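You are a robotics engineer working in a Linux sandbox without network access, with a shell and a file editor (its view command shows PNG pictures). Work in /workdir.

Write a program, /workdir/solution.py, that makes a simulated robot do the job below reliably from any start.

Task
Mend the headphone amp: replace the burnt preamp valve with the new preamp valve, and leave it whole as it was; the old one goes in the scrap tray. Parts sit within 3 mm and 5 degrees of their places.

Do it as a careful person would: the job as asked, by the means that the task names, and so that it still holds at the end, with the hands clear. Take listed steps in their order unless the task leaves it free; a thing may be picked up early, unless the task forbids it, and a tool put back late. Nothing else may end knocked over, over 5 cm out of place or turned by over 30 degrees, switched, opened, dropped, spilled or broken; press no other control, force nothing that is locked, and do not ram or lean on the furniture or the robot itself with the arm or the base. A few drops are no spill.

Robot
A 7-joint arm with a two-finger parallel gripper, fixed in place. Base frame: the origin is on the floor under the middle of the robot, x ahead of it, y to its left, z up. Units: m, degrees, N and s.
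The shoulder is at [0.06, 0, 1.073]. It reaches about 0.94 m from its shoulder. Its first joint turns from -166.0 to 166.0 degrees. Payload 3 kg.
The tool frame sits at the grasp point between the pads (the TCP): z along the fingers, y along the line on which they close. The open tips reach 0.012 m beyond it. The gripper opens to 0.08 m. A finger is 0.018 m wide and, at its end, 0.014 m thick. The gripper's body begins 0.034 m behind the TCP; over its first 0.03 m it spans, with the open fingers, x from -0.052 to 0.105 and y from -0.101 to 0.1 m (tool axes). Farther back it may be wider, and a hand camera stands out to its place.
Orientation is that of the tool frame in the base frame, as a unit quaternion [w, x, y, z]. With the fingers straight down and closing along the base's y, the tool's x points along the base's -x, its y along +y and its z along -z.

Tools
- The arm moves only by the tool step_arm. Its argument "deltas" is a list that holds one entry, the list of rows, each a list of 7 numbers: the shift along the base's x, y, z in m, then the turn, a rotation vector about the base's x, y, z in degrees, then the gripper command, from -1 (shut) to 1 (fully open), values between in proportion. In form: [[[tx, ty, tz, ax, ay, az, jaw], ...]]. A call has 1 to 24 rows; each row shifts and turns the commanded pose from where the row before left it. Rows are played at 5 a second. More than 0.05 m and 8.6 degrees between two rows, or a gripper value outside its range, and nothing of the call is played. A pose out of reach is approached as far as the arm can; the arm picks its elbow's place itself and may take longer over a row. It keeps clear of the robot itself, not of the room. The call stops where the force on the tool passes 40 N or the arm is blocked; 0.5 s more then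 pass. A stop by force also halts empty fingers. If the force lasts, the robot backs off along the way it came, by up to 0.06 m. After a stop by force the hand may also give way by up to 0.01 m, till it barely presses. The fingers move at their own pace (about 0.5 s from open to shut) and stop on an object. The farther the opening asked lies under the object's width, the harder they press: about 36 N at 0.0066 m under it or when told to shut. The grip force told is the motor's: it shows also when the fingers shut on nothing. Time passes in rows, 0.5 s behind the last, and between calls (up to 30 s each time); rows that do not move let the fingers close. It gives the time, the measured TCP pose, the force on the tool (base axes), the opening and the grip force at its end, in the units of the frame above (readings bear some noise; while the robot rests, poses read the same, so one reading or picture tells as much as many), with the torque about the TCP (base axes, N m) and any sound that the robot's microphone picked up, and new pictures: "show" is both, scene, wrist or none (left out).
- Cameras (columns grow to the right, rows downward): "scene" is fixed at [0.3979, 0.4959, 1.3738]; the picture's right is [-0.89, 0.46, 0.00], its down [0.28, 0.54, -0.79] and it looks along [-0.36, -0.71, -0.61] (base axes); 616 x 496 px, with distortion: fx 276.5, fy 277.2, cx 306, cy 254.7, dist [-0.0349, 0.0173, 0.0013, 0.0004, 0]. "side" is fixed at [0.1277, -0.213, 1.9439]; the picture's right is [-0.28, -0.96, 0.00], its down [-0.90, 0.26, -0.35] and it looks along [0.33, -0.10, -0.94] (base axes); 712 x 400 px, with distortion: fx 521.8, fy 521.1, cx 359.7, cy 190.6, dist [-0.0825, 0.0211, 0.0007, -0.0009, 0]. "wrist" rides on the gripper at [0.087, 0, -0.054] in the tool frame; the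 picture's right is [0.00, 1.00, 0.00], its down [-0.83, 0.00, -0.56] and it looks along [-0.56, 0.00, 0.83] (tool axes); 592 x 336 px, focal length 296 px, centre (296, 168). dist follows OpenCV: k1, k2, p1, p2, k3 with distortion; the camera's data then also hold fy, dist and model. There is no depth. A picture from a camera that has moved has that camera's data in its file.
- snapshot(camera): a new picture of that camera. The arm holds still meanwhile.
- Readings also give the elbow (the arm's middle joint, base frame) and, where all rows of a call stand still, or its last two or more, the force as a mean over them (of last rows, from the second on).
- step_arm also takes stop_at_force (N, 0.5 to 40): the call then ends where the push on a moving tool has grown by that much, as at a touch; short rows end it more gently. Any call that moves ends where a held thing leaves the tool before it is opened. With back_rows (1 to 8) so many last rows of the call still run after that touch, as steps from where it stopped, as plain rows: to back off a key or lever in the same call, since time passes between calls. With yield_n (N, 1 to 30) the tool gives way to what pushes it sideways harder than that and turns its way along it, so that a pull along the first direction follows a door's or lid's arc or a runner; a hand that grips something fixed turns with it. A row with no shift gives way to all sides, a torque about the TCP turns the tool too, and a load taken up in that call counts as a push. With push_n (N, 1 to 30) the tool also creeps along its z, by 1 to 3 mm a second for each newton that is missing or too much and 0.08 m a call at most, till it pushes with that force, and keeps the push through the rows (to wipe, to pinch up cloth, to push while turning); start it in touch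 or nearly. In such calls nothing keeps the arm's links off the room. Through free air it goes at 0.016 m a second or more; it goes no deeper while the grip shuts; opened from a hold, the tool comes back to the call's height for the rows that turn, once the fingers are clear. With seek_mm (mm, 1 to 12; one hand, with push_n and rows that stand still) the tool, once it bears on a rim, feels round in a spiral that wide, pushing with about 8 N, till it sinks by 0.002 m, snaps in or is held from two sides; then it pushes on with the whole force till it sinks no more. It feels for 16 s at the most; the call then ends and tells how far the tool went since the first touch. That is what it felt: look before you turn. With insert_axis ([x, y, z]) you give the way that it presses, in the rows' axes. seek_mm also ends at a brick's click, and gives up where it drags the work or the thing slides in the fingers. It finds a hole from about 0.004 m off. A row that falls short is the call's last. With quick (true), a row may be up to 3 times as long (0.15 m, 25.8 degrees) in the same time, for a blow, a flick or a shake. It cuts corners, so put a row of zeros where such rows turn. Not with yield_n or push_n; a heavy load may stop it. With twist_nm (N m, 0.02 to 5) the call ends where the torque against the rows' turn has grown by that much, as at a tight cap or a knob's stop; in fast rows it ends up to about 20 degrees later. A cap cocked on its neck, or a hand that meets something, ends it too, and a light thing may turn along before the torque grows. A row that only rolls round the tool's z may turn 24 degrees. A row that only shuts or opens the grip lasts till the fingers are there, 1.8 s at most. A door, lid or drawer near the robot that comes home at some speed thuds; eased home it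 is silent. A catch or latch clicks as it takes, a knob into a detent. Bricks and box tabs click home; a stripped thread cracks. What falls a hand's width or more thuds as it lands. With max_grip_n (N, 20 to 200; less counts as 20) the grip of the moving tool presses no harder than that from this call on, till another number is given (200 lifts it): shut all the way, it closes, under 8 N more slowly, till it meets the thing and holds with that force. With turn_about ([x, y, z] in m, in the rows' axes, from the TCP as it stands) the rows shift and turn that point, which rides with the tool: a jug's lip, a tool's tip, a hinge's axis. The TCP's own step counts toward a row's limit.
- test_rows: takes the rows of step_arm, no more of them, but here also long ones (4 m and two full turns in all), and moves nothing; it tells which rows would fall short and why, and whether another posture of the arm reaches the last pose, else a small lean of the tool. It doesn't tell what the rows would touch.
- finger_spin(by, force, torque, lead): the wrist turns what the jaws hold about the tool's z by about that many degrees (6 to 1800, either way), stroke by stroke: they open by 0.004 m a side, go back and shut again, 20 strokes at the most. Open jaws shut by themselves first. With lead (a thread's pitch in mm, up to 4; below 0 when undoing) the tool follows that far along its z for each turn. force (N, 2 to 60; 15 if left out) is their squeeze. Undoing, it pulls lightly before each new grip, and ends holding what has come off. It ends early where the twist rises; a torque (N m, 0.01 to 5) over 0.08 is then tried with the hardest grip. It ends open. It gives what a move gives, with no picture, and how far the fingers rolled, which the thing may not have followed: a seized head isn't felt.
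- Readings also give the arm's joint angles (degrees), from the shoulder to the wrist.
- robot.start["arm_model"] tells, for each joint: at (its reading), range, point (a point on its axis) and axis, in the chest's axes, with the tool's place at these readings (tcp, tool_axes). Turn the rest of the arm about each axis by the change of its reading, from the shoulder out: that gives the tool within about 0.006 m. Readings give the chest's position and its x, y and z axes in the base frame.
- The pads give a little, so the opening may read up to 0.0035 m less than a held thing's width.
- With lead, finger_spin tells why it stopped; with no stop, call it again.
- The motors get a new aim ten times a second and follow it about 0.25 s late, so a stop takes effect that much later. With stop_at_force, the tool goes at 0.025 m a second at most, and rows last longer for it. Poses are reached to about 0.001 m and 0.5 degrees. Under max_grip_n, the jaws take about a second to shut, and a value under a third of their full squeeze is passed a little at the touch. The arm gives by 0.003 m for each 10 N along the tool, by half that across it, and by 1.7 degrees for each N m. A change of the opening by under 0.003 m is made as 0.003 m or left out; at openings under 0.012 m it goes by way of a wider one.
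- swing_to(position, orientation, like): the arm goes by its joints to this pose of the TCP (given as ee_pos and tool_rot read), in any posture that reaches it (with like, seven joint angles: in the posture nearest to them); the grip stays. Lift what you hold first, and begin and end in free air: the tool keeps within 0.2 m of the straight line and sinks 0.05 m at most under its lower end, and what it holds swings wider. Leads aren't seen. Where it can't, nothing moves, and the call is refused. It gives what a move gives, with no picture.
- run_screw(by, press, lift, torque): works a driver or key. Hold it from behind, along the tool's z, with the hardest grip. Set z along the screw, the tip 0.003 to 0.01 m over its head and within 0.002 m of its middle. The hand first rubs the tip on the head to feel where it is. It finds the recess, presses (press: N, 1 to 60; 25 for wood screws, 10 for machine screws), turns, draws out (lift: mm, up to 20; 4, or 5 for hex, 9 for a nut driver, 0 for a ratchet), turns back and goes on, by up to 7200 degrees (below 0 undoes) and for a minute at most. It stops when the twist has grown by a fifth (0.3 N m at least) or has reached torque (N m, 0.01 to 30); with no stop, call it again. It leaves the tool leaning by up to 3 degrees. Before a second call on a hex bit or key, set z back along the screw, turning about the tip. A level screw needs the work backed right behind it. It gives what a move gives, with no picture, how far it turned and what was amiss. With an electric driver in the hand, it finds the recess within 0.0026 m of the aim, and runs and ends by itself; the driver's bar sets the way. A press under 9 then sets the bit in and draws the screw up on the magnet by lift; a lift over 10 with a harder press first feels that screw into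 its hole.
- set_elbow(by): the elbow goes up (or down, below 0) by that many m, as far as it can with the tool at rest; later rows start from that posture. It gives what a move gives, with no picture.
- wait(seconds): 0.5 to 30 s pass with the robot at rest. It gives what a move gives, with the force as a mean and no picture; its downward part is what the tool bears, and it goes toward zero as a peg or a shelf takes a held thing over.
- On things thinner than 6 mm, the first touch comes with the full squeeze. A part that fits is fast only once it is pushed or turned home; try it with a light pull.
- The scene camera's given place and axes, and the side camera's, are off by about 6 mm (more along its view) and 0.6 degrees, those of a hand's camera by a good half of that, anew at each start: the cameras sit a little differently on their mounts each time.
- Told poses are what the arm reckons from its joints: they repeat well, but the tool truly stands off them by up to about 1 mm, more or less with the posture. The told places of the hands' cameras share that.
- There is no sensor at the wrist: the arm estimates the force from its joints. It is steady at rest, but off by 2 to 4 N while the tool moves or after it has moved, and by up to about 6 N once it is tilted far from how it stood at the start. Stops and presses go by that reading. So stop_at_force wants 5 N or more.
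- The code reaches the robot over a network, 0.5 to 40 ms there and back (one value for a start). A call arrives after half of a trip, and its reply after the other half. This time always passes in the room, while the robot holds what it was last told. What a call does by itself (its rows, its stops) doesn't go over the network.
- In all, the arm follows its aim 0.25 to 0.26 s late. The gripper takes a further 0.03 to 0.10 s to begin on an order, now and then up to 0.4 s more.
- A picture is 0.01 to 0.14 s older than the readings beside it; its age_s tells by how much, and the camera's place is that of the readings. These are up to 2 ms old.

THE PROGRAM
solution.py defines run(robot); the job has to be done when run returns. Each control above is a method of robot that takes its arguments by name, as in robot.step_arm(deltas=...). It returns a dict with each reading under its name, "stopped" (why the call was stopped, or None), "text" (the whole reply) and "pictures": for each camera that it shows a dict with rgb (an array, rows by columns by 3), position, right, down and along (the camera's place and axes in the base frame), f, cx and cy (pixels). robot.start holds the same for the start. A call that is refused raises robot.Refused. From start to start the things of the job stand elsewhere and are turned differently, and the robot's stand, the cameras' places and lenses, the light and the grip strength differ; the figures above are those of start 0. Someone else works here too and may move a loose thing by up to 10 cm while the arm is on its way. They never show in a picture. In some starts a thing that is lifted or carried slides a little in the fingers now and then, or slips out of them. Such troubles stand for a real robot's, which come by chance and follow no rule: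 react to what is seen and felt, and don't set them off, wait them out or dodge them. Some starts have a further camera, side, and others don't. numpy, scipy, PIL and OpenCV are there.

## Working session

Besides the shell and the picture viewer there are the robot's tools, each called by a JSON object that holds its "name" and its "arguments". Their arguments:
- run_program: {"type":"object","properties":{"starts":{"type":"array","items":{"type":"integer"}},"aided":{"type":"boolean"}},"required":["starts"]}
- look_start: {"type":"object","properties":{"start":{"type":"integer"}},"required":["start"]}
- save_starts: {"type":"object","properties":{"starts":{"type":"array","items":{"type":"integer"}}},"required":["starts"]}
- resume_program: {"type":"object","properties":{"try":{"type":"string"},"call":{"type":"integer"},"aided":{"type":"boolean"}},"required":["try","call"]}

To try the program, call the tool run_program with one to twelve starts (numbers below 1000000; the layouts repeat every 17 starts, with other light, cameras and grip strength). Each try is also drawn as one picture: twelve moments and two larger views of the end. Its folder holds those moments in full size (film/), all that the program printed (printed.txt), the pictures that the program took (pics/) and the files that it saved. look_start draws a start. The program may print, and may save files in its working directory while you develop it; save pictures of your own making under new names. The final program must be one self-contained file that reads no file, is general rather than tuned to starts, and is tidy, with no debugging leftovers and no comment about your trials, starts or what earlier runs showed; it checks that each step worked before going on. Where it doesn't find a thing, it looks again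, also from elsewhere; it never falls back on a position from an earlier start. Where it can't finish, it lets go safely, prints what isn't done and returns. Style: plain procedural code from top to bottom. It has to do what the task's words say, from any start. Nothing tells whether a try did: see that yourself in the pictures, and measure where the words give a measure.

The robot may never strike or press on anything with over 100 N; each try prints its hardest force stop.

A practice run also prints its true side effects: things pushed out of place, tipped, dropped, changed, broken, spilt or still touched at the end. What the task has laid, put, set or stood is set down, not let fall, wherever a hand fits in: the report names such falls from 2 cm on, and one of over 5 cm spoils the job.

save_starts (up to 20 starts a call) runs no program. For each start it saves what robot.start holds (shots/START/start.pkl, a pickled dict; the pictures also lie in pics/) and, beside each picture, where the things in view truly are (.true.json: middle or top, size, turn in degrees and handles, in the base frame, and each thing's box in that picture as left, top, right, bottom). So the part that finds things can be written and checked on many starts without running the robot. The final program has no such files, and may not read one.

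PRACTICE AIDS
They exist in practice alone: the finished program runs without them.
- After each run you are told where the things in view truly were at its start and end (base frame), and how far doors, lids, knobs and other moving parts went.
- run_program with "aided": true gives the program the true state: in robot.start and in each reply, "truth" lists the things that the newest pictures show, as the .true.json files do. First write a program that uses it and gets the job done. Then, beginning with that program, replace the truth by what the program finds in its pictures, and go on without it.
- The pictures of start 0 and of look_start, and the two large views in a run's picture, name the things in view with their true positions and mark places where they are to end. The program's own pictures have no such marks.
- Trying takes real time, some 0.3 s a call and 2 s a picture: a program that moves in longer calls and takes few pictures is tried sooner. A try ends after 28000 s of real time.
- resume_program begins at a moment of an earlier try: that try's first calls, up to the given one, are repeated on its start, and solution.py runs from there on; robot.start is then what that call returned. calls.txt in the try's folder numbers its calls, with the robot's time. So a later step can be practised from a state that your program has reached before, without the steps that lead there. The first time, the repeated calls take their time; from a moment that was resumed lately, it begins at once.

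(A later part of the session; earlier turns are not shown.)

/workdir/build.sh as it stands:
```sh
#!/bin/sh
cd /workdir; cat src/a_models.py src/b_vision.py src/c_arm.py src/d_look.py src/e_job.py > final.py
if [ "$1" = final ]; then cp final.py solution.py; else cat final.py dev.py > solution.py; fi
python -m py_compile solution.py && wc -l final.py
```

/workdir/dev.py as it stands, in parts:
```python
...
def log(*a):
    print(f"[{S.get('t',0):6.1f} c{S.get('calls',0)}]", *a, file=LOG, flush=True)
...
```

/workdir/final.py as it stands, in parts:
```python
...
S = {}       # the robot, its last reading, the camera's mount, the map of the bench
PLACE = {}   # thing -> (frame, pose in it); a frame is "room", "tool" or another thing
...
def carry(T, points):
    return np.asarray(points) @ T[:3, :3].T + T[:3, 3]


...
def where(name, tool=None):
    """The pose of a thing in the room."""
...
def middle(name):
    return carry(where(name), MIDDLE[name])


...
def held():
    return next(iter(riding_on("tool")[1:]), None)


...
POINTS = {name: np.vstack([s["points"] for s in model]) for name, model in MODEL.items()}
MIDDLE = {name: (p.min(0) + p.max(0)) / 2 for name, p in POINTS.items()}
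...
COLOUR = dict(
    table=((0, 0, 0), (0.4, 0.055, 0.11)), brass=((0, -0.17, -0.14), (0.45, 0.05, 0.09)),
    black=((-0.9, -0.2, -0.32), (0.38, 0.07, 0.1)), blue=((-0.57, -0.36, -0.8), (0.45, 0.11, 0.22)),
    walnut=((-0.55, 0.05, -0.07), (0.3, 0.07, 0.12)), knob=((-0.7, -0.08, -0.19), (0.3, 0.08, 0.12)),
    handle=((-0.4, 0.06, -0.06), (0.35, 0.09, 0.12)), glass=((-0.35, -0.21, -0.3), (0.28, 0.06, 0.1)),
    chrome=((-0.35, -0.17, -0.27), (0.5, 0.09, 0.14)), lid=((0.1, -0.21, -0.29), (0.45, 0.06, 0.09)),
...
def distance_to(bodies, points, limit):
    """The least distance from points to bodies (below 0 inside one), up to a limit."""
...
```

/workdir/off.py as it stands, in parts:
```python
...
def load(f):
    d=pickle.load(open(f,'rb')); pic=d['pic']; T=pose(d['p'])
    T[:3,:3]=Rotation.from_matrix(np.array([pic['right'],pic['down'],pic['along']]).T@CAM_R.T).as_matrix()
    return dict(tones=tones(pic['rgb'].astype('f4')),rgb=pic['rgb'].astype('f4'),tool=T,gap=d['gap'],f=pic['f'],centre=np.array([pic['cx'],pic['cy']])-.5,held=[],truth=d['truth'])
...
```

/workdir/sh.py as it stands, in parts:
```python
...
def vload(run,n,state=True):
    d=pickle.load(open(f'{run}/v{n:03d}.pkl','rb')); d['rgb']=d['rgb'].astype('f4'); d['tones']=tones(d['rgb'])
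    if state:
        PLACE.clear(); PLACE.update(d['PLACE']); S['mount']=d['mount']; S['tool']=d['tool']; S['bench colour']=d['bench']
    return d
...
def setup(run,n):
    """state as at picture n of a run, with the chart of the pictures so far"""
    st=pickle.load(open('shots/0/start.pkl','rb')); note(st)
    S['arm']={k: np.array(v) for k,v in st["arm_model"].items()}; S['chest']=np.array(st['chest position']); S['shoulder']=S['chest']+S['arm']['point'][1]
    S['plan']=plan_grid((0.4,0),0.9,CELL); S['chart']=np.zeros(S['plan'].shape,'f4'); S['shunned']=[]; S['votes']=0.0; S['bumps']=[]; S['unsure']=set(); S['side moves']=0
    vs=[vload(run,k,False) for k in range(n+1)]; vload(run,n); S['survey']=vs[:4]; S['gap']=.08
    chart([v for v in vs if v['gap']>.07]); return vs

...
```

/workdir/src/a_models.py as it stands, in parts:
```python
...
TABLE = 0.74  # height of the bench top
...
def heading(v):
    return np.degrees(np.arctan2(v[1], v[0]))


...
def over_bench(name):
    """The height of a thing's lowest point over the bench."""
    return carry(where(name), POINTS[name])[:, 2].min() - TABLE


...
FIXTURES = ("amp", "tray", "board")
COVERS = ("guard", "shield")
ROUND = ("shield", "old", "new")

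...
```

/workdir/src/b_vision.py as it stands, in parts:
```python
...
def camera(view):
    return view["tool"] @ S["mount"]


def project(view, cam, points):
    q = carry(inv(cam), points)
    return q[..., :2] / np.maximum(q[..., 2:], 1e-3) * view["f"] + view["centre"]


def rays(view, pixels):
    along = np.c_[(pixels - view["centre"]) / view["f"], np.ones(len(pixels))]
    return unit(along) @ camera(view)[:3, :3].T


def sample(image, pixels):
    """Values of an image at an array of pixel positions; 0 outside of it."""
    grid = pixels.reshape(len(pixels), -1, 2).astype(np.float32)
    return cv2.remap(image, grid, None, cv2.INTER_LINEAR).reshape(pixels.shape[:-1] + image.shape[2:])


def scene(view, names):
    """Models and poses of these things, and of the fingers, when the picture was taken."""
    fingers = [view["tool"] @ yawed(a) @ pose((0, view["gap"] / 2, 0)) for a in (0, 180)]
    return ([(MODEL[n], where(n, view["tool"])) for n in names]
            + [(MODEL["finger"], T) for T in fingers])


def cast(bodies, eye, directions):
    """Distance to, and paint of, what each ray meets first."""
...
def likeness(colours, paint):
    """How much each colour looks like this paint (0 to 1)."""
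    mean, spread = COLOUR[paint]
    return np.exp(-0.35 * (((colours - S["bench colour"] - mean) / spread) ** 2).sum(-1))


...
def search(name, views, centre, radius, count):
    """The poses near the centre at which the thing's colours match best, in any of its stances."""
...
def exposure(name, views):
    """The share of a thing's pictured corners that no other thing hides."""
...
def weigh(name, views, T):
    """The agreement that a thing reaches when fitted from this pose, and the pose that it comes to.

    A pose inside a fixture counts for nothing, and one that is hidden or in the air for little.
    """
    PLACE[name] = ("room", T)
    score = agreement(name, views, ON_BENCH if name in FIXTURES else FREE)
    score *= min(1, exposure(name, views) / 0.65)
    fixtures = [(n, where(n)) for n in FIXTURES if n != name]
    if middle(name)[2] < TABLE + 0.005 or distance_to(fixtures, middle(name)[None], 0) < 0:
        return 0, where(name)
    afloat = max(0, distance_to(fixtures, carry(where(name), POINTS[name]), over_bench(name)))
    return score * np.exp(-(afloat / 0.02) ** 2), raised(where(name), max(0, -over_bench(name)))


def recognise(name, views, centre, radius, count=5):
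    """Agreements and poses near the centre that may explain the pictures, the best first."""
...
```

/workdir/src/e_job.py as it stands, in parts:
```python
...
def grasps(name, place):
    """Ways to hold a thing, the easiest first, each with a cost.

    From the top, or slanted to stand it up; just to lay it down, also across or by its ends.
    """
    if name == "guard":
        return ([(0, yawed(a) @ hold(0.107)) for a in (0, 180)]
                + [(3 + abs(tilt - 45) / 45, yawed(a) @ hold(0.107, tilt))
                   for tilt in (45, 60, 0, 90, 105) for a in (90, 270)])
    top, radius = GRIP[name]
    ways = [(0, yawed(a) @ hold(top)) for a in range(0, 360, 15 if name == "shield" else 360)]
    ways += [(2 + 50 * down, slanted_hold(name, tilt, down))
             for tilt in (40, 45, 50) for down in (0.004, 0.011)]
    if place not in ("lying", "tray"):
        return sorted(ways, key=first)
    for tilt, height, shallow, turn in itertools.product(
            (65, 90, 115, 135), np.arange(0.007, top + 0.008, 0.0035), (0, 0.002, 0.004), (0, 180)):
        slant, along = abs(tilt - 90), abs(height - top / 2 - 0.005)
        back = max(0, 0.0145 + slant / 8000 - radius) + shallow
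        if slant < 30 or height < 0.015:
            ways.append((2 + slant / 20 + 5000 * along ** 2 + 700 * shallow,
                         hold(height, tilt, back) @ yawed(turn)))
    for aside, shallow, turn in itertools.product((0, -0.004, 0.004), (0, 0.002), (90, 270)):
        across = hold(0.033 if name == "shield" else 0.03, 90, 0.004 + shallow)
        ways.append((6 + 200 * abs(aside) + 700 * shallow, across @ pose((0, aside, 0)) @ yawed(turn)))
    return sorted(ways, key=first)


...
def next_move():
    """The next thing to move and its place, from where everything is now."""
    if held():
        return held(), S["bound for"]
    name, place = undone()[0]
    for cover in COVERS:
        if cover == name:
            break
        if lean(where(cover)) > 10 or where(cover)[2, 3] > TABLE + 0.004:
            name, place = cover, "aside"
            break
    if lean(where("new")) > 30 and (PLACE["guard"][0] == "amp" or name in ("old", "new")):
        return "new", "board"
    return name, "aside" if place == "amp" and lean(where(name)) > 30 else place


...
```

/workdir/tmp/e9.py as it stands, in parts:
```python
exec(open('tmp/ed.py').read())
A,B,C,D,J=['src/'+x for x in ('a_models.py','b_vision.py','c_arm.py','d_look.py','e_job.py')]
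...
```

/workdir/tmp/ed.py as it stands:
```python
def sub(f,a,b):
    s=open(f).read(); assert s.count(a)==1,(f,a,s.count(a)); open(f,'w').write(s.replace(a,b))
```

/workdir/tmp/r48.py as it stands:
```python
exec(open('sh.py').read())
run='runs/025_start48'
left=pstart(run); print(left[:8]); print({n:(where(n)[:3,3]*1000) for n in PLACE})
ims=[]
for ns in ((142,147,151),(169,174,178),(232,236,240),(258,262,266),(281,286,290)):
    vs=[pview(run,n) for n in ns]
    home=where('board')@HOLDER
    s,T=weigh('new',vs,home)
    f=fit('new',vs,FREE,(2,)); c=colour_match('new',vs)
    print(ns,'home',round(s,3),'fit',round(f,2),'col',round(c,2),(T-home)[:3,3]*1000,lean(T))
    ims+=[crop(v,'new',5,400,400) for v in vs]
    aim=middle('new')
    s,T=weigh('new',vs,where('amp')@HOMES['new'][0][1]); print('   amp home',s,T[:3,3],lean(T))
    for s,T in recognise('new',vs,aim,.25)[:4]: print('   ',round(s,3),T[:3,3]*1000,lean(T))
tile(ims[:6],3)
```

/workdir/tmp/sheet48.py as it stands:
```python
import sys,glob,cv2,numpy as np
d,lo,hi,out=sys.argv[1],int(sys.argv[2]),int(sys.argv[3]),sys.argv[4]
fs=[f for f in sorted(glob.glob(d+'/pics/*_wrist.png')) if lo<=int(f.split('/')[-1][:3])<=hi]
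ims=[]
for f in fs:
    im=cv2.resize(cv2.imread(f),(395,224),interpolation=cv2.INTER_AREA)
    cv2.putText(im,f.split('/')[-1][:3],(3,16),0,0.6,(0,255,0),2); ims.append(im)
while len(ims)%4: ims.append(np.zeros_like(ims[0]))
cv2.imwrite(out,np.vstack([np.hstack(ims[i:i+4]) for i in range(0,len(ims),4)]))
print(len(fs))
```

```bash
cd /workdir && cat > tmp/cap2.py <<'E'
exec(open('sh.py').read())
import re,os
def cols(name,views):
    found={}
    for view in views:
        pixels = project(view, camera(view), carry(where(name, view["tool"]), POINTS[name]))
        low, high = np.clip([pixels.min(0), pixels.max(0)], 1, np.array(view["rgb"].shape[1::-1]) - 2)
        pixels = np.stack(np.meshgrid(*np.linspace(low, high, 50).T), -1).reshape(-1, 2)
        eye, directions = camera(view)[:3, 3], rays(view, pixels)
        depth, paints = cast(scene(view, PLACE), eye, directions)
        own = np.isfinite(depth) & (cast(scene(view, [name])[:1], eye, directions)[0] <= depth)
        for paint in set(paints[own]) & set(COLOUR):
            found.setdefault(paint, []).extend(sample(view["tones"], pixels[own & (paints == paint)]))
    return {p:np.r_[likeness(np.array(c),p).mean(),np.median(c,0)-S['bench colour'],np.std(c,0)] for p,c in found.items()}
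res={}
for run in sorted(glob.glob('runs/0*')):
    if not os.path.exists(run+'/log.txt') or int(run[5:8])<14: continue
    ns=None
    for l in open(run+'/log.txt'):
        m=re.search(r'agree new \[([\d, ]+)\]',l)
        if m: ns=[int(x) for x in m[1].split(',')]
        m=re.search(r'found new (\w+) .*lean ([\d.]+)',l)
        if m and ns:
            try: vs=[vload(run,n,False) for n in ns]; vload(run,max(ns)+1)
            except Exception: continue
            if PLACE['new'][0]=='tool': continue
            s,F=weigh('new',vs,where('new'))
            if s<.37: print(run,ns,round(s,2),m[1],m[2],exposure('new',vs))
            for p,r in cols('new',vs).items(): res.setdefault((m[1],float(m[2])>30,str(p)),[]).append(r)
            ns=None
for k,v in sorted(res.items()): print(k,len(v),np.median(v,0),COLOUR[k[2]])
E
OMP_NUM_THREADS=1 python tmp/cap2.py
```

```text
runs/022_start15 [37, 38, 39] 0 room 89.7 0.9986130374479889
runs/022_start3 [42, 43, 44] 0.01 room 89.7 0.9984
runs/022_start5 [37, 38, 39] 0.04 room 91.0 0.9986130374479889
runs/023_start11 [100, 101, 102] 0.01 room 88.7 0.9984
runs/023_start15 [66, 67, 68] 0.0 room 88.9 0.9986130374479889
runs/023_start3 [62, 63, 64] 0.01 room 92.9 0.9984301412872841
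('amp', False, 'black') 22 [ 0.56 -0.71 -0.19 -0.25  0.27  0.03  0.06] ((-0.9, -0.2, -0.32), (0.38, 0.07, 0.1))
('amp', False, 'chrome') 22 [ 0.64 -0.39 -0.17 -0.25  0.36  0.07  0.11] ((-0.35, -0.17, -0.27), (0.5, 0.09, 0.14))
('amp', False, 'glass') 22 [ 0.67 -0.39 -0.21 -0.28  0.2   0.03  0.05] ((-0.35, -0.21, -0.3), (0.28, 0.06, 0.1))
('board', False, 'black') 35 [ 0.15 -0.8  -0.06 -0.11  0.29  0.06  0.11] ((-0.9, -0.2, -0.32), (0.38, 0.07, 0.1))
('board', False, 'chrome') 35 [ 0.39 -0.27 -0.06 -0.15  0.28  0.15  0.15] ((-0.35, -0.17, -0.27), (0.5, 0.09, 0.14))
('board', False, 'glass') 35 [ 0.53 -0.31 -0.15 -0.23  0.18  0.03  0.06] ((-0.35, -0.21, -0.3), (0.28, 0.06, 0.1))
('room', False, 'black') 5 [ 0.13 -0.93 -0.05 -0.09  0.3   0.06  0.1 ] ((-0.9, -0.2, -0.32), (0.38, 0.07, 0.1))
('room', False, 'chrome') 5 [ 0.4  -0.35 -0.07 -0.14  0.3   0.16  0.15] ((-0.35, -0.17, -0.27), (0.5, 0.09, 0.14))
('room', False, 'glass') 5 [ 0.42 -0.5  -0.15 -0.22  0.19  0.04  0.06] ((-0.35, -0.21, -0.3), (0.28, 0.06, 0.1))
('room', True, 'black') 86 [ 0.45 -0.85 -0.17 -0.31  0.32  0.07  0.11] ((-0.9, -0.2, -0.32), (0.38, 0.07, 0.1))
('room', True, 'chrome') 86 [ 0.54 -0.26 -0.14 -0.27  0.3   0.09  0.13] ((-0.35, -0.17, -0.27), (0.5, 0.09, 0.14))
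('room', True, 'glass') 86 [ 0.57 -0.28 -0.21 -0.33  0.18  0.06  0.07] ((-0.35, -0.21, -0.3), (0.28, 0.06, 0.1))
```

```bash
cd /workdir && cat > tmp/ghost.py <<'E'
exec(open('sh.py').read())
import re,os
part=int(sys.argv[1]); out=[]
runs=[r for r in sorted(glob.glob('runs/0*')) if os.path.exists(r+'/log.txt') and int(r[5:8])>=15]
for run in runs[part::2]:
    ns={}; done=set()
    for l in open(run+'/log.txt'):
        m=re.search(r'agree (\w+) \[(\d+, \d+, \d+)\]',l)
        if m: ns[m[1]]=[int(x) for x in m[2].split(',')]
        m=re.search(r'found (\w+) (\w+)',l)
        if m and (m[1],m[2]) in (('old','tray'),('shield','amp'),('new','board')) and m[1] in ns and (m[1],m[2]) not in done:
            done.add((m[1],m[2]))
            try: allv=setup(run,max(ns[m[1]])+1)
            except Exception as e: continue
            if held(): continue
            vs=[allv[n] for n in ns[m[1]]]; true=middle('new')
            r=[(s,carry(T,MIDDLE['new'])) for s,T in recognise('new',vs,middle(m[1]),.25)]
            r=[x for x in r if np.linalg.norm(x[1]-true)>.02]
            if r:
                near=min(PLACE,key=lambda n: np.linalg.norm(middle(n)-r[0][1]) if n!='new' else 9)
                print(run[5:],m[1],round(r[0][0],2),near,flush=True)
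E
(OMP_NUM_THREADS=1 timeout 560 python tmp/ghost.py 0 > tmp/g0.txt 2>&1 & OMP_NUM_THREADS=1 timeout 560 python tmp/ghost.py 1 > tmp/g1.txt 2>&1; wait); cat tmp/g0.txt tmp/g1.txt | wc -l; cat tmp/g0.txt tmp/g1.txt | sort -k3 -n -r | head -15
```

```text
68
022_start3 old 0.38 old
016_start6 old 0.32 old
022_start13 shield 0.31 amp
023_start6 shield 0.3 amp
021_start28 new 0.3 amp
023_start6 old 0.29 old
016_start9 old 0.29 old
023_start6 new 0.28 amp
022_start5 shield 0.28 amp
016_start6 new 0.28 amp
016_start11 shield 0.28 shield
018_start7 shield 0.27 amp
017_start15 shield 0.26 amp
023_start15 shield 0.25 amp
022_start15 shield 0.25 amp
```

```bash
cd /workdir && python - <<'E'
exec(open('tmp/ed.py').read())
sub('src/b_vision.py','''    A pose inside a fixture counts for nothing, and one that is hidden or in the air for little.
''','''    A pose inside a fixture or the other valve counts for nothing, one hidden or afloat for little.
''')
sub('src/b_vision.py','''    fixtures = [(n, where(n)) for n in FIXTURES if n != name]
    if middle(name)[2] < TABLE + 0.005 or distance_to(fixtures, middle(name)[None], 0) < 0:
        return 0, where(name)
    afloat = max(0, distance_to(fixtures, carry(where(name), POINTS[name]), over_bench(name)))
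''','''    valves = [n for n in VALVES if name in VALVES and n not in S["unsure"]]
    solids = [(n, where(n)) for n in (*FIXTURES, *valves) if n != name]
    if middle(name)[2] < TABLE + 0.005 or distance_to(solids, middle(name)[None], 0) < 0:
        return 0, where(name)
    afloat = max(0, distance_to(solids, carry(where(name), POINTS[name]), over_bench(name)))
''')
sub('src/a_models.py','''ROUND = ("shield", "old", "new")''','''VALVES = ("old", "new")
ROUND = ("shield", *VALVES)''')
sub('src/e_job.py','name in ("old", "new")','name in VALVES')
E
./build.sh final; cat > tmp/spin.py <<'E'
exec(open('sh.py').read())
import os
for run in sorted(glob.glob('runs/0*')):
    if not os.path.exists(run+'/log.txt') or int(run[5:8])<11: continue
    row=[]; y0=None
    for f in sorted(glob.glob(run+'/v*.pkl')):
        d=pickle.load(open(f,'rb')); t=[t for t in d.get('truth') or [] if t['name']=='valve shield']
        if not t: continue
        t=t[0]
        if y0 is None and run==sorted(glob.glob('runs/011*'))[0]: print(t)
        y0=1
        PLACE.clear(); PLACE.update(d['PLACE']); S['tool']=d['tool']
        if not PLACE['amp'][1][:3,3].any(): continue
        if t['tilt']>8: row.append('tilt'); break
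        yaw=t.get('turn',t.get('yaw')); e=(yaw-heading(where('shield')[:3,0])+180)%360-180
        fr=PLACE['shield'][0]
        rel=f"@{(heading(d['tool'][:3,1])-yaw)%180:.0f}" if fr=='tool' else ''
        s=f"{fr[0]}{e:+.0f}{rel}"
        if not row or row[-1]!=s: row.append(s)
    if row: print(run[5:],' '.join(row))
E
OMP_NUM_THREADS=1 python tmp/spin.py
```

```text
1565 final.py
{'name': 'valve shield', 'centre': [0.463, -0.596, 0.823], 'size': [0.031, 0.031, 0.066], 'yaw': -132.0, 'tilt': 0, 'foot_top_z': [0.79, 0.856]}
011_start0 a+0 a-0 a+0 a+135 t+135@135 r+135 t+134@136 r+134 a+149
011_start1 a-0 a+0 a+135 t+135@135 r+135 t+134@136 r+134 a+179
011_start2 a-1 a-0 a+180 t-180@90 r+180 t+180@90 r-180 a+1
011_start3 a-0 t+0@90 r+0 r-60 t-59@149 r-59 a-14
012_start10 a-1 a+0
012_start11 a+1 a+0 t-5@50 r-5 t-5@65 r-5 a-5
012_start13 a+10 a+85 a-126 a-124 a-1 tilt
012_start14 a+0 a-0 a+0
012_start15 a+0 t+0@134 r+0 t-1@136 r-1 a-1
012_start16 a+1 a-0 t+0@45 r+0 t-1@46 r-0 a-0
012_start7 a-0
012_start8 a-1 a+0 a-0 t-0@105 r+0 t+1@89 r+0 a+1
013_start10 a-1 a+0 t+0@120 r-0 t-1@46 r-0 a-1
013_start12 a-0 a+0 t-0@45 r-0 r+1 r-4 r-3 r-4
013_start13 a-69 a+64 a-127 a-124 a-1 a-0 t+0@135 r+0 t-0@135 r-0 a-0
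013_start14 a+0 a-0 a+0 a-0 t-0@120 r-0 t-1@121 r-1 a-1
013_start16 a+1 a-0 t+0@45 r+0 t+1@44 r+1 a+1
013_start7 a+3 a+0 t+0@135 r+0 t-0@135 r+0 a+0 a-0
014_start4 a-1 a-0 r-5 r-1 a-1 t-1@76 r-1
014_start5 a-0 r-0 r-63 r-57
014_start6 a+0 r+0
014_start9 a+1 a-0 r-4 r-0 a-0 t+0@105 r+1
015_start4 a-1 a-0 r-0 r+25 t+26@19 r+26 r+51 t+51@174 r+50 a+50
015_start5 a-0 tilt
015_start6 a+0
015_start9 a+1 a-1 a-0 r+2 a+2 t+2@133 r+2
016_start1 a-0 a+0 t-0@45 r+0 t+0@60 tilt
016_start11 a+1 a+0 a-0 a+0 r-3 r+153 t+150@165 r+149 r+136 r+160 t+166@58 t+166@59 r+166 a+166
016_start6 a+0 r+0 r+103 r+151
016_start9 a+0 a-1 a-0 r+7 r-94 tilt
017_start10 a-1 a+0 r+0 r-107 t-107@2 r-107 a-108
017_start15 a+0 r-3 r-49 r-35 r-125 t-124@80 r-124 a-124
017_start2 a-1 a-0 tilt
017_start7 a+3 a-0 r-0 a-0 t-0@120 r-0 tilt
018_start12 a-0 r-5 r+36 r+31 t+28@167 r+29 r+32 r+86 t+77@58 t+78@57 r+77 a+77
018_start2 a-1 a-0 t-0@135 r-0 tilt
018_start7 a-0 a+0 a-0 r-0 a-0 t-1@121 r-1 t-2@121 r-1 r+24 t+24@20 t+24@21 r+24 a+24
018_start8 a-1 a+0 a-0 r+0 r-45 tilt
021_start26 a-1 a-0 t+9@126 r+10 t+9@111 t+10@110 r+10 a+10
021_start27 a+0 a-0 a+0 t-7@142 r-7 r-12 r+78 tilt
021_start28 a+0 t+0@135 r-0 t+0@135 r+0 a+0
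022_start13 a-25 a+3 a-132 a-163 a-1 t-0@120 r-0 t-0@120 r-0 a-0 a-1
022_start15 a+0 t+0@105 r-0 t+0@105 r+0 a+0
022_start3 a-0 t+0@60 r-0 t+1@89 r+1 a+1
022_start5 a-0 t-0@45 r-0 t+0@45 r-0 a-0
023_start11 a+1 a+0 a+1 a+0 tilt
023_start15 a+0 tilt
023_start3 a-0 tilt
023_start6 a+0 tilt
```

```bash
cd /workdir && python - <<'E'
exec(open('tmp/ed.py').read())
sub('src/e_job.py','range(0, 360, 15 if name == "shield" else 360)','range(0, 360, 30 if name == "shield" else 360)')
E
./build.sh final; python tmp/sheet48.py runs/025_start48 330 431 tmp/s48c.png; ls start0/pics shots | head -30
```

```text
1565 final.py
14
shots:
0
1
10
11
12
13
14
15
16
2
3
4
5
6
7
8
9

start0/pics:
000_scene.json
000_scene.png
000_side.json
000_side.png
000_wrist.json
000_wrist.png
```

View /workdir/tmp/s48c.png

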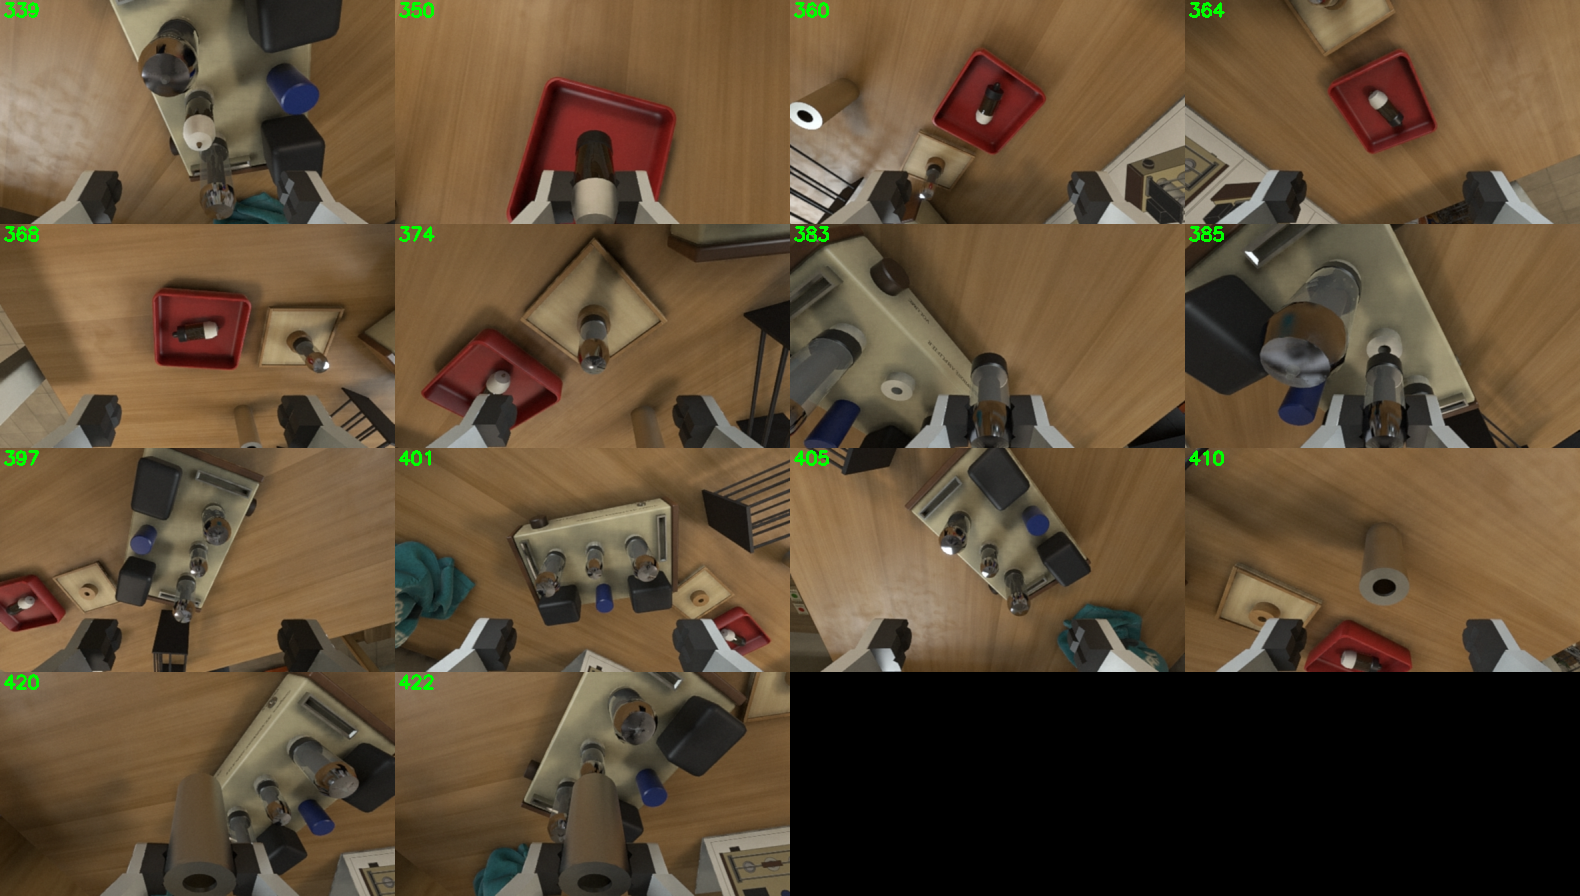

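```bash
cd /workdir && OMP_NUM_THREADS=1 python tmp/r48.py | grep -v "amp home" | awk '/home/{print; n=0; next} n++<1'; awk 'length>104' final.py; cmp final.py solution.py; ls runs/025_start48/pics | tail -4; tail -2 runs/025_start48/calls.txt
```

```text
[84, 94, 105, 110, 114, 121, 131, 142]
(142, 147, 151) home 0.428 fit 0.76 col 0.32 [ 0.39 -0.15 -0.46] 0.2356910525006557
    0.443 [474.31 426.65 749.62] 0.3507008226572932
(169, 174, 178) home 0.404 fit 0.72 col 0.31 [ 0.5  -0.11 -0.42] 0.22273762650262688
    0.42 [474.47 426.64 749.65] 0.35545516767321567
(232, 236, 240) home 0.415 fit 0.74 col 0.32 [ 0.54  0.11 -0.27] 0.19952251207293276
    0.435 [474.51 426.91 749.69] 0.22704358912131095
(258, 262, 266) home 0.399 fit 0.73 col 0.3 [ 0.52 -0.26 -0.62] 0.3306873843471979
    0.433 [474.54 426.53 749.46] 0.469046722613833
(281, 286, 290) home 0.418 fit 0.75 col 0.31 [ 0.35 -0.12 -0.25] 0.08783224112164859
    0.441 [474.29 426.68 749.81] 0.11979432100099921
474_wrist.json
474_wrist.png
478_wrist.json
478_wrist.png
430 798.2 s step_arm
431 799.7 s step_arm
```

{"name": "run_program", "arguments": {"starts": [51,52,53,54,55,56,57,58,59]}}

```text
start 51: the program ran to its end; ended at 581 s after 303 calls; force stops 0; side effects: none; picture: runs/026_start51/film.png
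truly, at the start (base frame, m): headphone amp middle [0.478, -0.61, 0.786], turned -132.0 degrees; valve shield middle [0.463, -0.596, 0.823], turned -132.0 degrees; valve guard middle [0.463, -0.596, 0.845], turned -132.0 degrees; power valve middle [0.497, -0.558, 0.829], turned -132.0 degrees; power valve middle [0.428, -0.635, 0.829], turned -132.0 degrees; new preamp valve middle [0.569, -0.161, 0.758], turned 12.0 degrees; scrap tray inside top [0.559, -0.051, 0.744], turned -89.0 degrees; scrap tray middle [0.559, -0.051, 0.752], turned -89.0 degrees; valve board middle [0.544, -0.198, 0.749], turned -83.0 degrees; kitchen scale tare button middle [0.494, 0.345, 0.899], slid to -0.0 (shut 0.0, open 0.002)
truly, at the end (base frame, m): headphone amp middle [0.478, -0.61, 0.786], turned -132.0 degrees; valve shield middle [0.462, -0.597, 0.823], turned -135.0 degrees; valve guard middle [0.463, -0.597, 0.845], turned -132.0 degrees; power valve middle [0.497, -0.558, 0.829], turned -132.0 degrees; power valve middle [0.428, -0.635, 0.829], turned -132.0 degrees; new preamp valve middle [0.463, -0.596, 0.821], turned 130.0 degrees; burnt preamp valve middle [0.558, -0.048, 0.754], turned 177.0 degrees; scrap tray inside top [0.559, -0.051, 0.744], turned -89.0 degrees; teal band t-shirt middle [0.813, -0.621, 0.772], its own corners (two of the hem, then the upper outer ends) [[0.734, -0.625, 0.741], [0.806, -0.617, 0.741], [0.862, -0.719, 0.741], [0.758, -0.544, 0.741]], the middle of its top edge [0.897, -0.643, 0.745], 21% lying open
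truly, parts that move: kitchen scale tare button slides from 0 (shut) to 2 (open) mm: -0 at the start, -0 to -0 on the way, -0 at the end; toaster browning dial turns from 0 (shut) to 250 (open) degrees: 100 at the start, 100 to 100 on the way, 100 at the end; heated propagator lamp switch turns from 0 (shut) to 48 (open) degrees: -0 at the start, -0 to -0 on the way, -0 at the end; heated propagator warmth selector turns from 0 (shut) to 150 (open) degrees: 0 at the start, 0 to 0 on the way, 0 at the end
The amp is mended.

start 52: the program ran to its end; ended at 681 s after 365 calls; force stops 0; side effects: none; picture: runs/026_start52/film.png
truly, at the start (base frame, m): headphone amp middle [0.804, 0.12, 0.786], turned -93.0 degrees; valve shield middle [0.783, 0.121, 0.823], turned -93.0 degrees; valve guard middle [0.783, 0.121, 0.845], turned -93.0 degrees; power valve middle [0.786, 0.173, 0.829], turned -93.0 degrees; power valve middle [0.78, 0.069, 0.829], turned -93.0 degrees; new preamp valve middle [0.5, 0.488, 0.758], turned 58.0 degrees; scrap tray inside top [0.412, 0.552, 0.744], turned -43.0 degrees; valve board middle [0.514, 0.452, 0.749], turned -41.0 degrees; scrap tray middle [0.412, 0.552, 0.752], turned -43.0 degrees
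truly, at the end (base frame, m): headphone amp middle [0.804, 0.12, 0.786], turned -93.0 degrees; valve shield middle [0.783, 0.122, 0.823], turned -94.0 degrees; valve guard middle [0.783, 0.122, 0.845], turned -93.0 degrees; power valve middle [0.786, 0.173, 0.829], turned -93.0 degrees; power valve middle [0.78, 0.069, 0.829], turned -93.0 degrees; new preamp valve middle [0.783, 0.121, 0.821], turned 172.0 degrees; burnt preamp valve middle [0.412, 0.554, 0.754], turned -130.0 degrees; scrap tray inside top [0.412, 0.552, 0.744], turned -43.0 degrees; teal band t-shirt middle [1.014, 0.348, 0.772], its own corners (two of the hem, then the upper outer ends) [[0.961, 0.289, 0.741], [1.006, 0.346, 0.741], [1.118, 0.313, 0.741], [0.921, 0.364, 0.741]], the middle of its top edge [1.089, 0.391, 0.745], 21% lying open
truly, parts that move: heated propagator lamp switch turns from 0 (shut) to 48 (open) degrees: -0 at the start, -0 to -0 on the way, -0 at the end; heated propagator warmth selector turns from 0 (shut) to 150 (open) degrees: 0 at the start, 0 to 0 on the way, 0 at the end; kitchen scale tare button slides from 0 (shut) to 2 (open) mm: -0 at the start, -0 to -0 on the way, -0 at the end
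Setback: the valve guard slipped out of the fingers.
The amp is mended.

start 53: the program ran to its end; ended at 588 s after 301 calls; force stops 0; side effects: none; picture: runs/026_start53/film.png
truly, at the start (base frame, m): headphone amp middle [0.693, 0.039, 0.786], turned -40.0 degrees; valve shield middle [0.68, 0.023, 0.823], turned -40.0 degrees; valve guard middle [0.68, 0.023, 0.845], turned -40.0 degrees; power valve middle [0.639, 0.057, 0.829], turned -40.0 degrees; power valve middle [0.72, -0.01, 0.829], turned -40.0 degrees; new preamp valve middle [0.588, 0.445, 0.756], turned 125.0 degrees; scrap tray inside top [0.457, 0.511, 0.744], turned -45.0 degrees; cress seedling middle [0.827, -0.333, 0.913], turned 125.0 degrees
truly, at the end (base frame, m): headphone amp middle [0.693, 0.039, 0.786], turned -40.0 degrees; valve shield middle [0.68, 0.024, 0.823], turned -39.0 degrees; valve guard middle [0.68, 0.023, 0.845], turned -40.0 degrees; power valve middle [0.639, 0.057, 0.829], turned -40.0 degrees; power valve middle [0.72, -0.01, 0.829], turned -40.0 degrees; new preamp valve middle [0.68, 0.023, 0.821], turned 169.0 degrees; burnt preamp valve middle [0.453, 0.509, 0.754], turned 60.0 degrees; scrap tray inside top [0.457, 0.511, 0.744], turned -45.0 degrees; cress seedling middle [0.827, -0.333, 0.913], turned 125.0 degrees
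truly, parts that move: heated propagator lamp switch turns from 0 (shut) to 48 (open) degrees: -0 at the start, -0 to -0 on the way, -0 at the end; heated propagator warmth selector turns from 0 (shut) to 150 (open) degrees: 0 at the start, 0 to 0 on the way, 0 at the end
The amp is mended.

start 54: the program ran to its end; ended at 502 s after 266 calls; force stops 0; side effects: none; picture: runs/026_start54/film.png
truly, at the start (base frame, m): headphone amp middle [0.47, -0.503, 0.786], turned -103.0 degrees; valve shield middle [0.45, -0.498, 0.823], turned -103.0 degrees; valve guard middle [0.45, -0.498, 0.845], turned -103.0 degrees; power valve middle [0.462, -0.447, 0.829], turned -103.0 degrees; power valve middle [0.439, -0.549, 0.829], turned -103.0 degrees; new preamp valve middle [0.5, -0.252, 0.758], turned -43.0 degrees; scrap tray inside top [0.553, -0.12, 0.744], turned -91.0 degrees
truly, at the end (base frame, m): headphone amp middle [0.47, -0.503, 0.786], turned -103.0 degrees; valve shield middle [0.45, -0.499, 0.823], turned -100.0 degrees; valve guard middle [0.45, -0.499, 0.845], turned -103.0 degrees; power valve middle [0.462, -0.447, 0.829], turned -103.0 degrees; power valve middle [0.439, -0.549, 0.829], turned -103.0 degrees; new preamp valve middle [0.45, -0.499, 0.821], turned 94.0 degrees; burnt preamp valve middle [0.552, -0.122, 0.754], turned -169.0 degrees; scrap tray inside top [0.553, -0.12, 0.744], turned -91.0 degrees; valve board middle [0.535, -0.239, 0.749], turned -92.0 degrees
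truly, parts that move: kitchen scale tare button slides from 0 (shut) to 2 (open) mm: -0 at the start, -0 to -0 on the way, -0 at the end; toaster browning dial turns from 0 (shut) to 250 (open) degrees: 100 at the start, 100 to 100 on the way, 100 at the end; toaster lever slides from 0 (shut) to 76 (open) mm: -0 at the start, -0 to -0 on the way, -0 at the end; toaster cancel button slides from 0 (shut) to 2 (open) mm: -0 at the start, -0 to -0 on the way, -0 at the end
The amp is mended.

start 55: the program ran to its end; ended at 489 s after 265 calls; force stops 0; side effects: none; picture: runs/026_start55/film.png
truly, at the start (base frame, m): headphone amp middle [0.595, -0.452, 0.786], turned -155.0 degrees; valve shield middle [0.587, -0.433, 0.823], turned -155.0 degrees; valve guard middle [0.587, -0.433, 0.845], turned -155.0 degrees; power valve middle [0.634, -0.411, 0.829], turned -155.0 degrees; power valve middle [0.54, -0.456, 0.829], turned -155.0 degrees; new preamp valve middle [0.546, -0.18, 0.75], turned -102.0 degrees; burnt preamp valve middle [0.587, -0.433, 0.821], turned -155.0 degrees; scrap tray inside top [0.61, 0.04, 0.744], turned -80.0 degrees; valve board middle [0.58, -0.09, 0.749], turned -90.0 degrees; scrap tray middle [0.61, 0.04, 0.752], turned -80.0 degrees
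truly, at the end (base frame, m): headphone amp middle [0.595, -0.452, 0.786], turned -155.0 degrees; valve shield middle [0.587, -0.433, 0.823], turned -153.0 degrees; valve guard middle [0.587, -0.434, 0.845], turned -154.0 degrees; power valve middle [0.634, -0.411, 0.829], turned -155.0 degrees; power valve middle [0.54, -0.456, 0.829], turned -155.0 degrees; new preamp valve middle [0.587, -0.433, 0.821], turned -10.0 degrees; burnt preamp valve middle [0.609, 0.04, 0.754], turned -172.0 degrees; scrap tray inside top [0.61, 0.04, 0.744], turned -80.0 degrees; teal band t-shirt middle [0.863, -0.521, 0.772], its own corners (two of the hem, then the upper outer ends) [[0.784, -0.525, 0.741], [0.856, -0.517, 0.741], [0.912, -0.619, 0.741], [0.808, -0.444, 0.741]], the middle of its top edge [0.947, -0.543, 0.745], 21% lying open; valve board middle [0.58, -0.09, 0.749], turned -90.0 degrees; jacket middle [1.002, -0.317, 1.23], turned -85.0 degrees
truly, parts that move: kitchen scale tare button slides from 0 (shut) to 2 (open) mm: -0 at the start, -0 to -0 on the way, -0 at the end; heated propagator lamp switch turns from 0 (shut) to 48 (open) degrees: -0 at the start, -0 to -0 on the way, -0 at the end
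The amp is mended.

start 56: the program ran to its end; ended at 516 s after 269 calls; force stops 0; side effects: none; picture: runs/026_start56/film.png
truly, at the start (base frame, m): headphone amp middle [0.494, -0.399, 0.786], turned -36.0 degrees; valve shield middle [0.482, -0.416, 0.823], turned -36.0 degrees; valve guard middle [0.482, -0.416, 0.845], turned -36.0 degrees; power valve middle [0.44, -0.386, 0.829], turned -36.0 degrees; power valve middle [0.524, -0.446, 0.829], turned -36.0 degrees; new preamp valve middle [0.551, -0.029, 0.759], turned -1.0 degrees; scrap tray inside top [0.549, 0.099, 0.744], turned -104.0 degrees
truly, at the end (base frame, m): headphone amp middle [0.494, -0.399, 0.786], turned -36.0 degrees; valve shield middle [0.483, -0.416, 0.823], turned -31.0 degrees; valve guard middle [0.482, -0.416, 0.845], turned -36.0 degrees; power valve middle [0.44, -0.386, 0.829], turned -36.0 degrees; power valve middle [0.524, -0.446, 0.829], turned -36.0 degrees; new preamp valve middle [0.483, -0.416, 0.821], turned 127.0 degrees; burnt preamp valve middle [0.546, 0.103, 0.754], turned 50.0 degrees; scrap tray inside top [0.549, 0.099, 0.744], turned -104.0 degrees; cress seedling middle [0.25, -0.77, 0.913], turned 80.0 degrees; heated propagator lamp switch middle [0.53, -0.864, 0.885], turned to -0.0 degrees (shut 0.0, open 48.0)
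truly, parts that move: kitchen scale tare button slides from 0 (shut) to 2 (open) mm: -0 at the start, -0 to -0 on the way, -0 at the end; heated propagator lamp switch turns from 0 (shut) to 48 (open) degrees: -0 at the start, -0 to -0 on the way, -0 at the end; heated propagator warmth selector turns from 0 (shut) to 150 (open) degrees: 0 at the start, 0 to 0 on the way, 0 at the end
The amp is mended.

start 57: the program ran to its end; ended at 562 s after 298 calls; force stops 0; side effects: none; picture: runs/026_start57/film.png
truly, at the start (base frame, m): headphone amp middle [0.582, -0.383, 0.786], turned -119.0 degrees; valve shield middle [0.564, -0.373, 0.823], turned -119.0 degrees; valve guard middle [0.564, -0.373, 0.845], turned -119.0 degrees; power valve middle [0.589, -0.328, 0.829], turned -119.0 degrees; power valve middle [0.538, -0.419, 0.829], turned -119.0 degrees; new preamp valve middle [0.625, -0.117, 0.756], turned 72.0 degrees; burnt preamp valve middle [0.564, -0.373, 0.821], turned -119.0 degrees; scrap tray inside top [0.619, -0.004, 0.744], turned -82.0 degrees; valve board middle [0.624, -0.143, 0.749], turned -88.0 degrees; scrap tray middle [0.619, -0.004, 0.752], turned -82.0 degrees
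truly, at the end (base frame, m): headphone amp middle [0.582, -0.383, 0.786], turned -119.0 degrees; valve shield middle [0.564, -0.373, 0.823], turned -120.0 degrees; valve guard middle [0.564, -0.374, 0.845], turned -120.0 degrees; power valve middle [0.589, -0.328, 0.829], turned -119.0 degrees; power valve middle [0.538, -0.419, 0.829], turned -119.0 degrees; new preamp valve middle [0.564, -0.373, 0.821], turned 129.0 degrees; burnt preamp valve middle [0.618, -0.003, 0.754], turned 170.0 degrees; scrap tray inside top [0.62, -0.004, 0.744], turned -82.0 degrees; valve board middle [0.624, -0.143, 0.749], turned -88.0 degrees; jacket middle [1.002, -0.367, 1.23], turned -85.0 degrees
truly, parts that move: kitchen scale tare button slides from 0 (shut) to 2 (open) mm: -0 at the start, -0 to -0 on the way, -0 at the end; toaster browning dial turns from 0 (shut) to 250 (open) degrees: 100 at the start, 100 to 100 on the way, 100 at the end
The amp is mended.

start 58: the program ran to its end; ended at 549 s after 297 calls; force stops 0; side effects: none; picture: runs/026_start58/film.png
truly, at the start (base frame, m): headphone amp middle [0.77, 0.212, 0.786], turned -65.0 degrees; valve shield middle [0.751, 0.203, 0.823], turned -65.0 degrees; valve guard middle [0.751, 0.203, 0.845], turned -65.0 degrees; power valve middle [0.729, 0.25, 0.829], turned -65.0 degrees; power valve middle [0.773, 0.156, 0.829], turned -65.0 degrees; new preamp valve middle [0.482, 0.446, 0.75], turned -50.0 degrees; scrap tray inside top [0.402, 0.448, 0.744], turned -23.0 degrees; scrap tray middle [0.402, 0.448, 0.752], turned -23.0 degrees; valve board middle [0.514, 0.379, 0.749], turned -23.0 degrees
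truly, at the end (base frame, m): headphone amp middle [0.77, 0.212, 0.786], turned -65.0 degrees; valve shield middle [0.751, 0.203, 0.823], turned -65.0 degrees; valve guard middle [0.75, 0.203, 0.845], turned -65.0 degrees; power valve middle [0.729, 0.25, 0.829], turned -65.0 degrees; power valve middle [0.773, 0.156, 0.829], turned -65.0 degrees; new preamp valve middle [0.751, 0.203, 0.821], turned -126.0 degrees; burnt preamp valve middle [0.405, 0.444, 0.754], turned -119.0 degrees; scrap tray inside top [0.401, 0.447, 0.744], turned -23.0 degrees; teal band t-shirt middle [1.014, 0.278, 0.772], its own corners (two of the hem, then the upper outer ends) [[0.961, 0.218, 0.741], [1.006, 0.275, 0.741], [1.118, 0.243, 0.741], [0.921, 0.293, 0.741]], the middle of its top edge [1.089, 0.321, 0.745], 21% lying open; valve board middle [0.515, 0.379, 0.749], turned -23.0 degrees; jacket middle [0.968, 0.52, 1.23], turned -40.0 degrees
truly, parts that move: kitchen scale tare button slides from 0 (shut) to 2 (open) mm: -0 at the start, -0 to -0 on the way, -0 at the end
The amp is mended.

start 59: the program ran to its end; ended at 571 s after 299 calls; force stops 0; side effects: none; picture: runs/026_start59/film.png
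truly, at the start (base frame, m): headphone amp middle [0.798, 0.173, 0.786], turned -46.0 degrees; valve shield middle [0.783, 0.158, 0.823], turned -46.0 degrees; valve guard middle [0.783, 0.158, 0.845], turned -46.0 degrees; power valve middle [0.747, 0.196, 0.829], turned -46.0 degrees; power valve middle [0.819, 0.121, 0.829], turned -46.0 degrees; new preamp valve middle [0.561, 0.389, 0.76], turned 171.0 degrees; scrap tray inside top [0.455, 0.453, 0.744], turned -47.0 degrees
truly, at the end (base frame, m): headphone amp middle [0.798, 0.173, 0.786], turned -46.0 degrees; valve shield middle [0.783, 0.159, 0.823], turned -45.0 degrees; valve guard middle [0.783, 0.158, 0.845], turned -46.0 degrees; power valve middle [0.747, 0.196, 0.829], turned -46.0 degrees; power valve middle [0.819, 0.121, 0.829], turned -46.0 degrees; new preamp valve middle [0.783, 0.158, 0.821], turned -149.0 degrees; burnt preamp valve middle [0.453, 0.456, 0.754], turned -136.0 degrees; scrap tray inside top [0.455, 0.453, 0.744], turned -47.0 degrees; teal band t-shirt middle [1.049, 0.242, 0.772], its own corners (two of the hem, then the upper outer ends) [[0.996, 0.183, 0.741], [1.042, 0.24, 0.741], [1.154, 0.207, 0.741], [0.956, 0.258, 0.741]], the middle of its top edge [1.124, 0.285, 0.745], 21% lying open; jacket middle [1.004, 0.484, 1.23], turned -40.0 degrees; valve board middle [0.55, 0.349, 0.749], turned -57.0 degrees
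truly, parts that move: kitchen scale tare button slides from 0 (shut) to 2 (open) mm: -0 at the start, -0 to -0 on the way, -0 at the end
The amp is mended.
```

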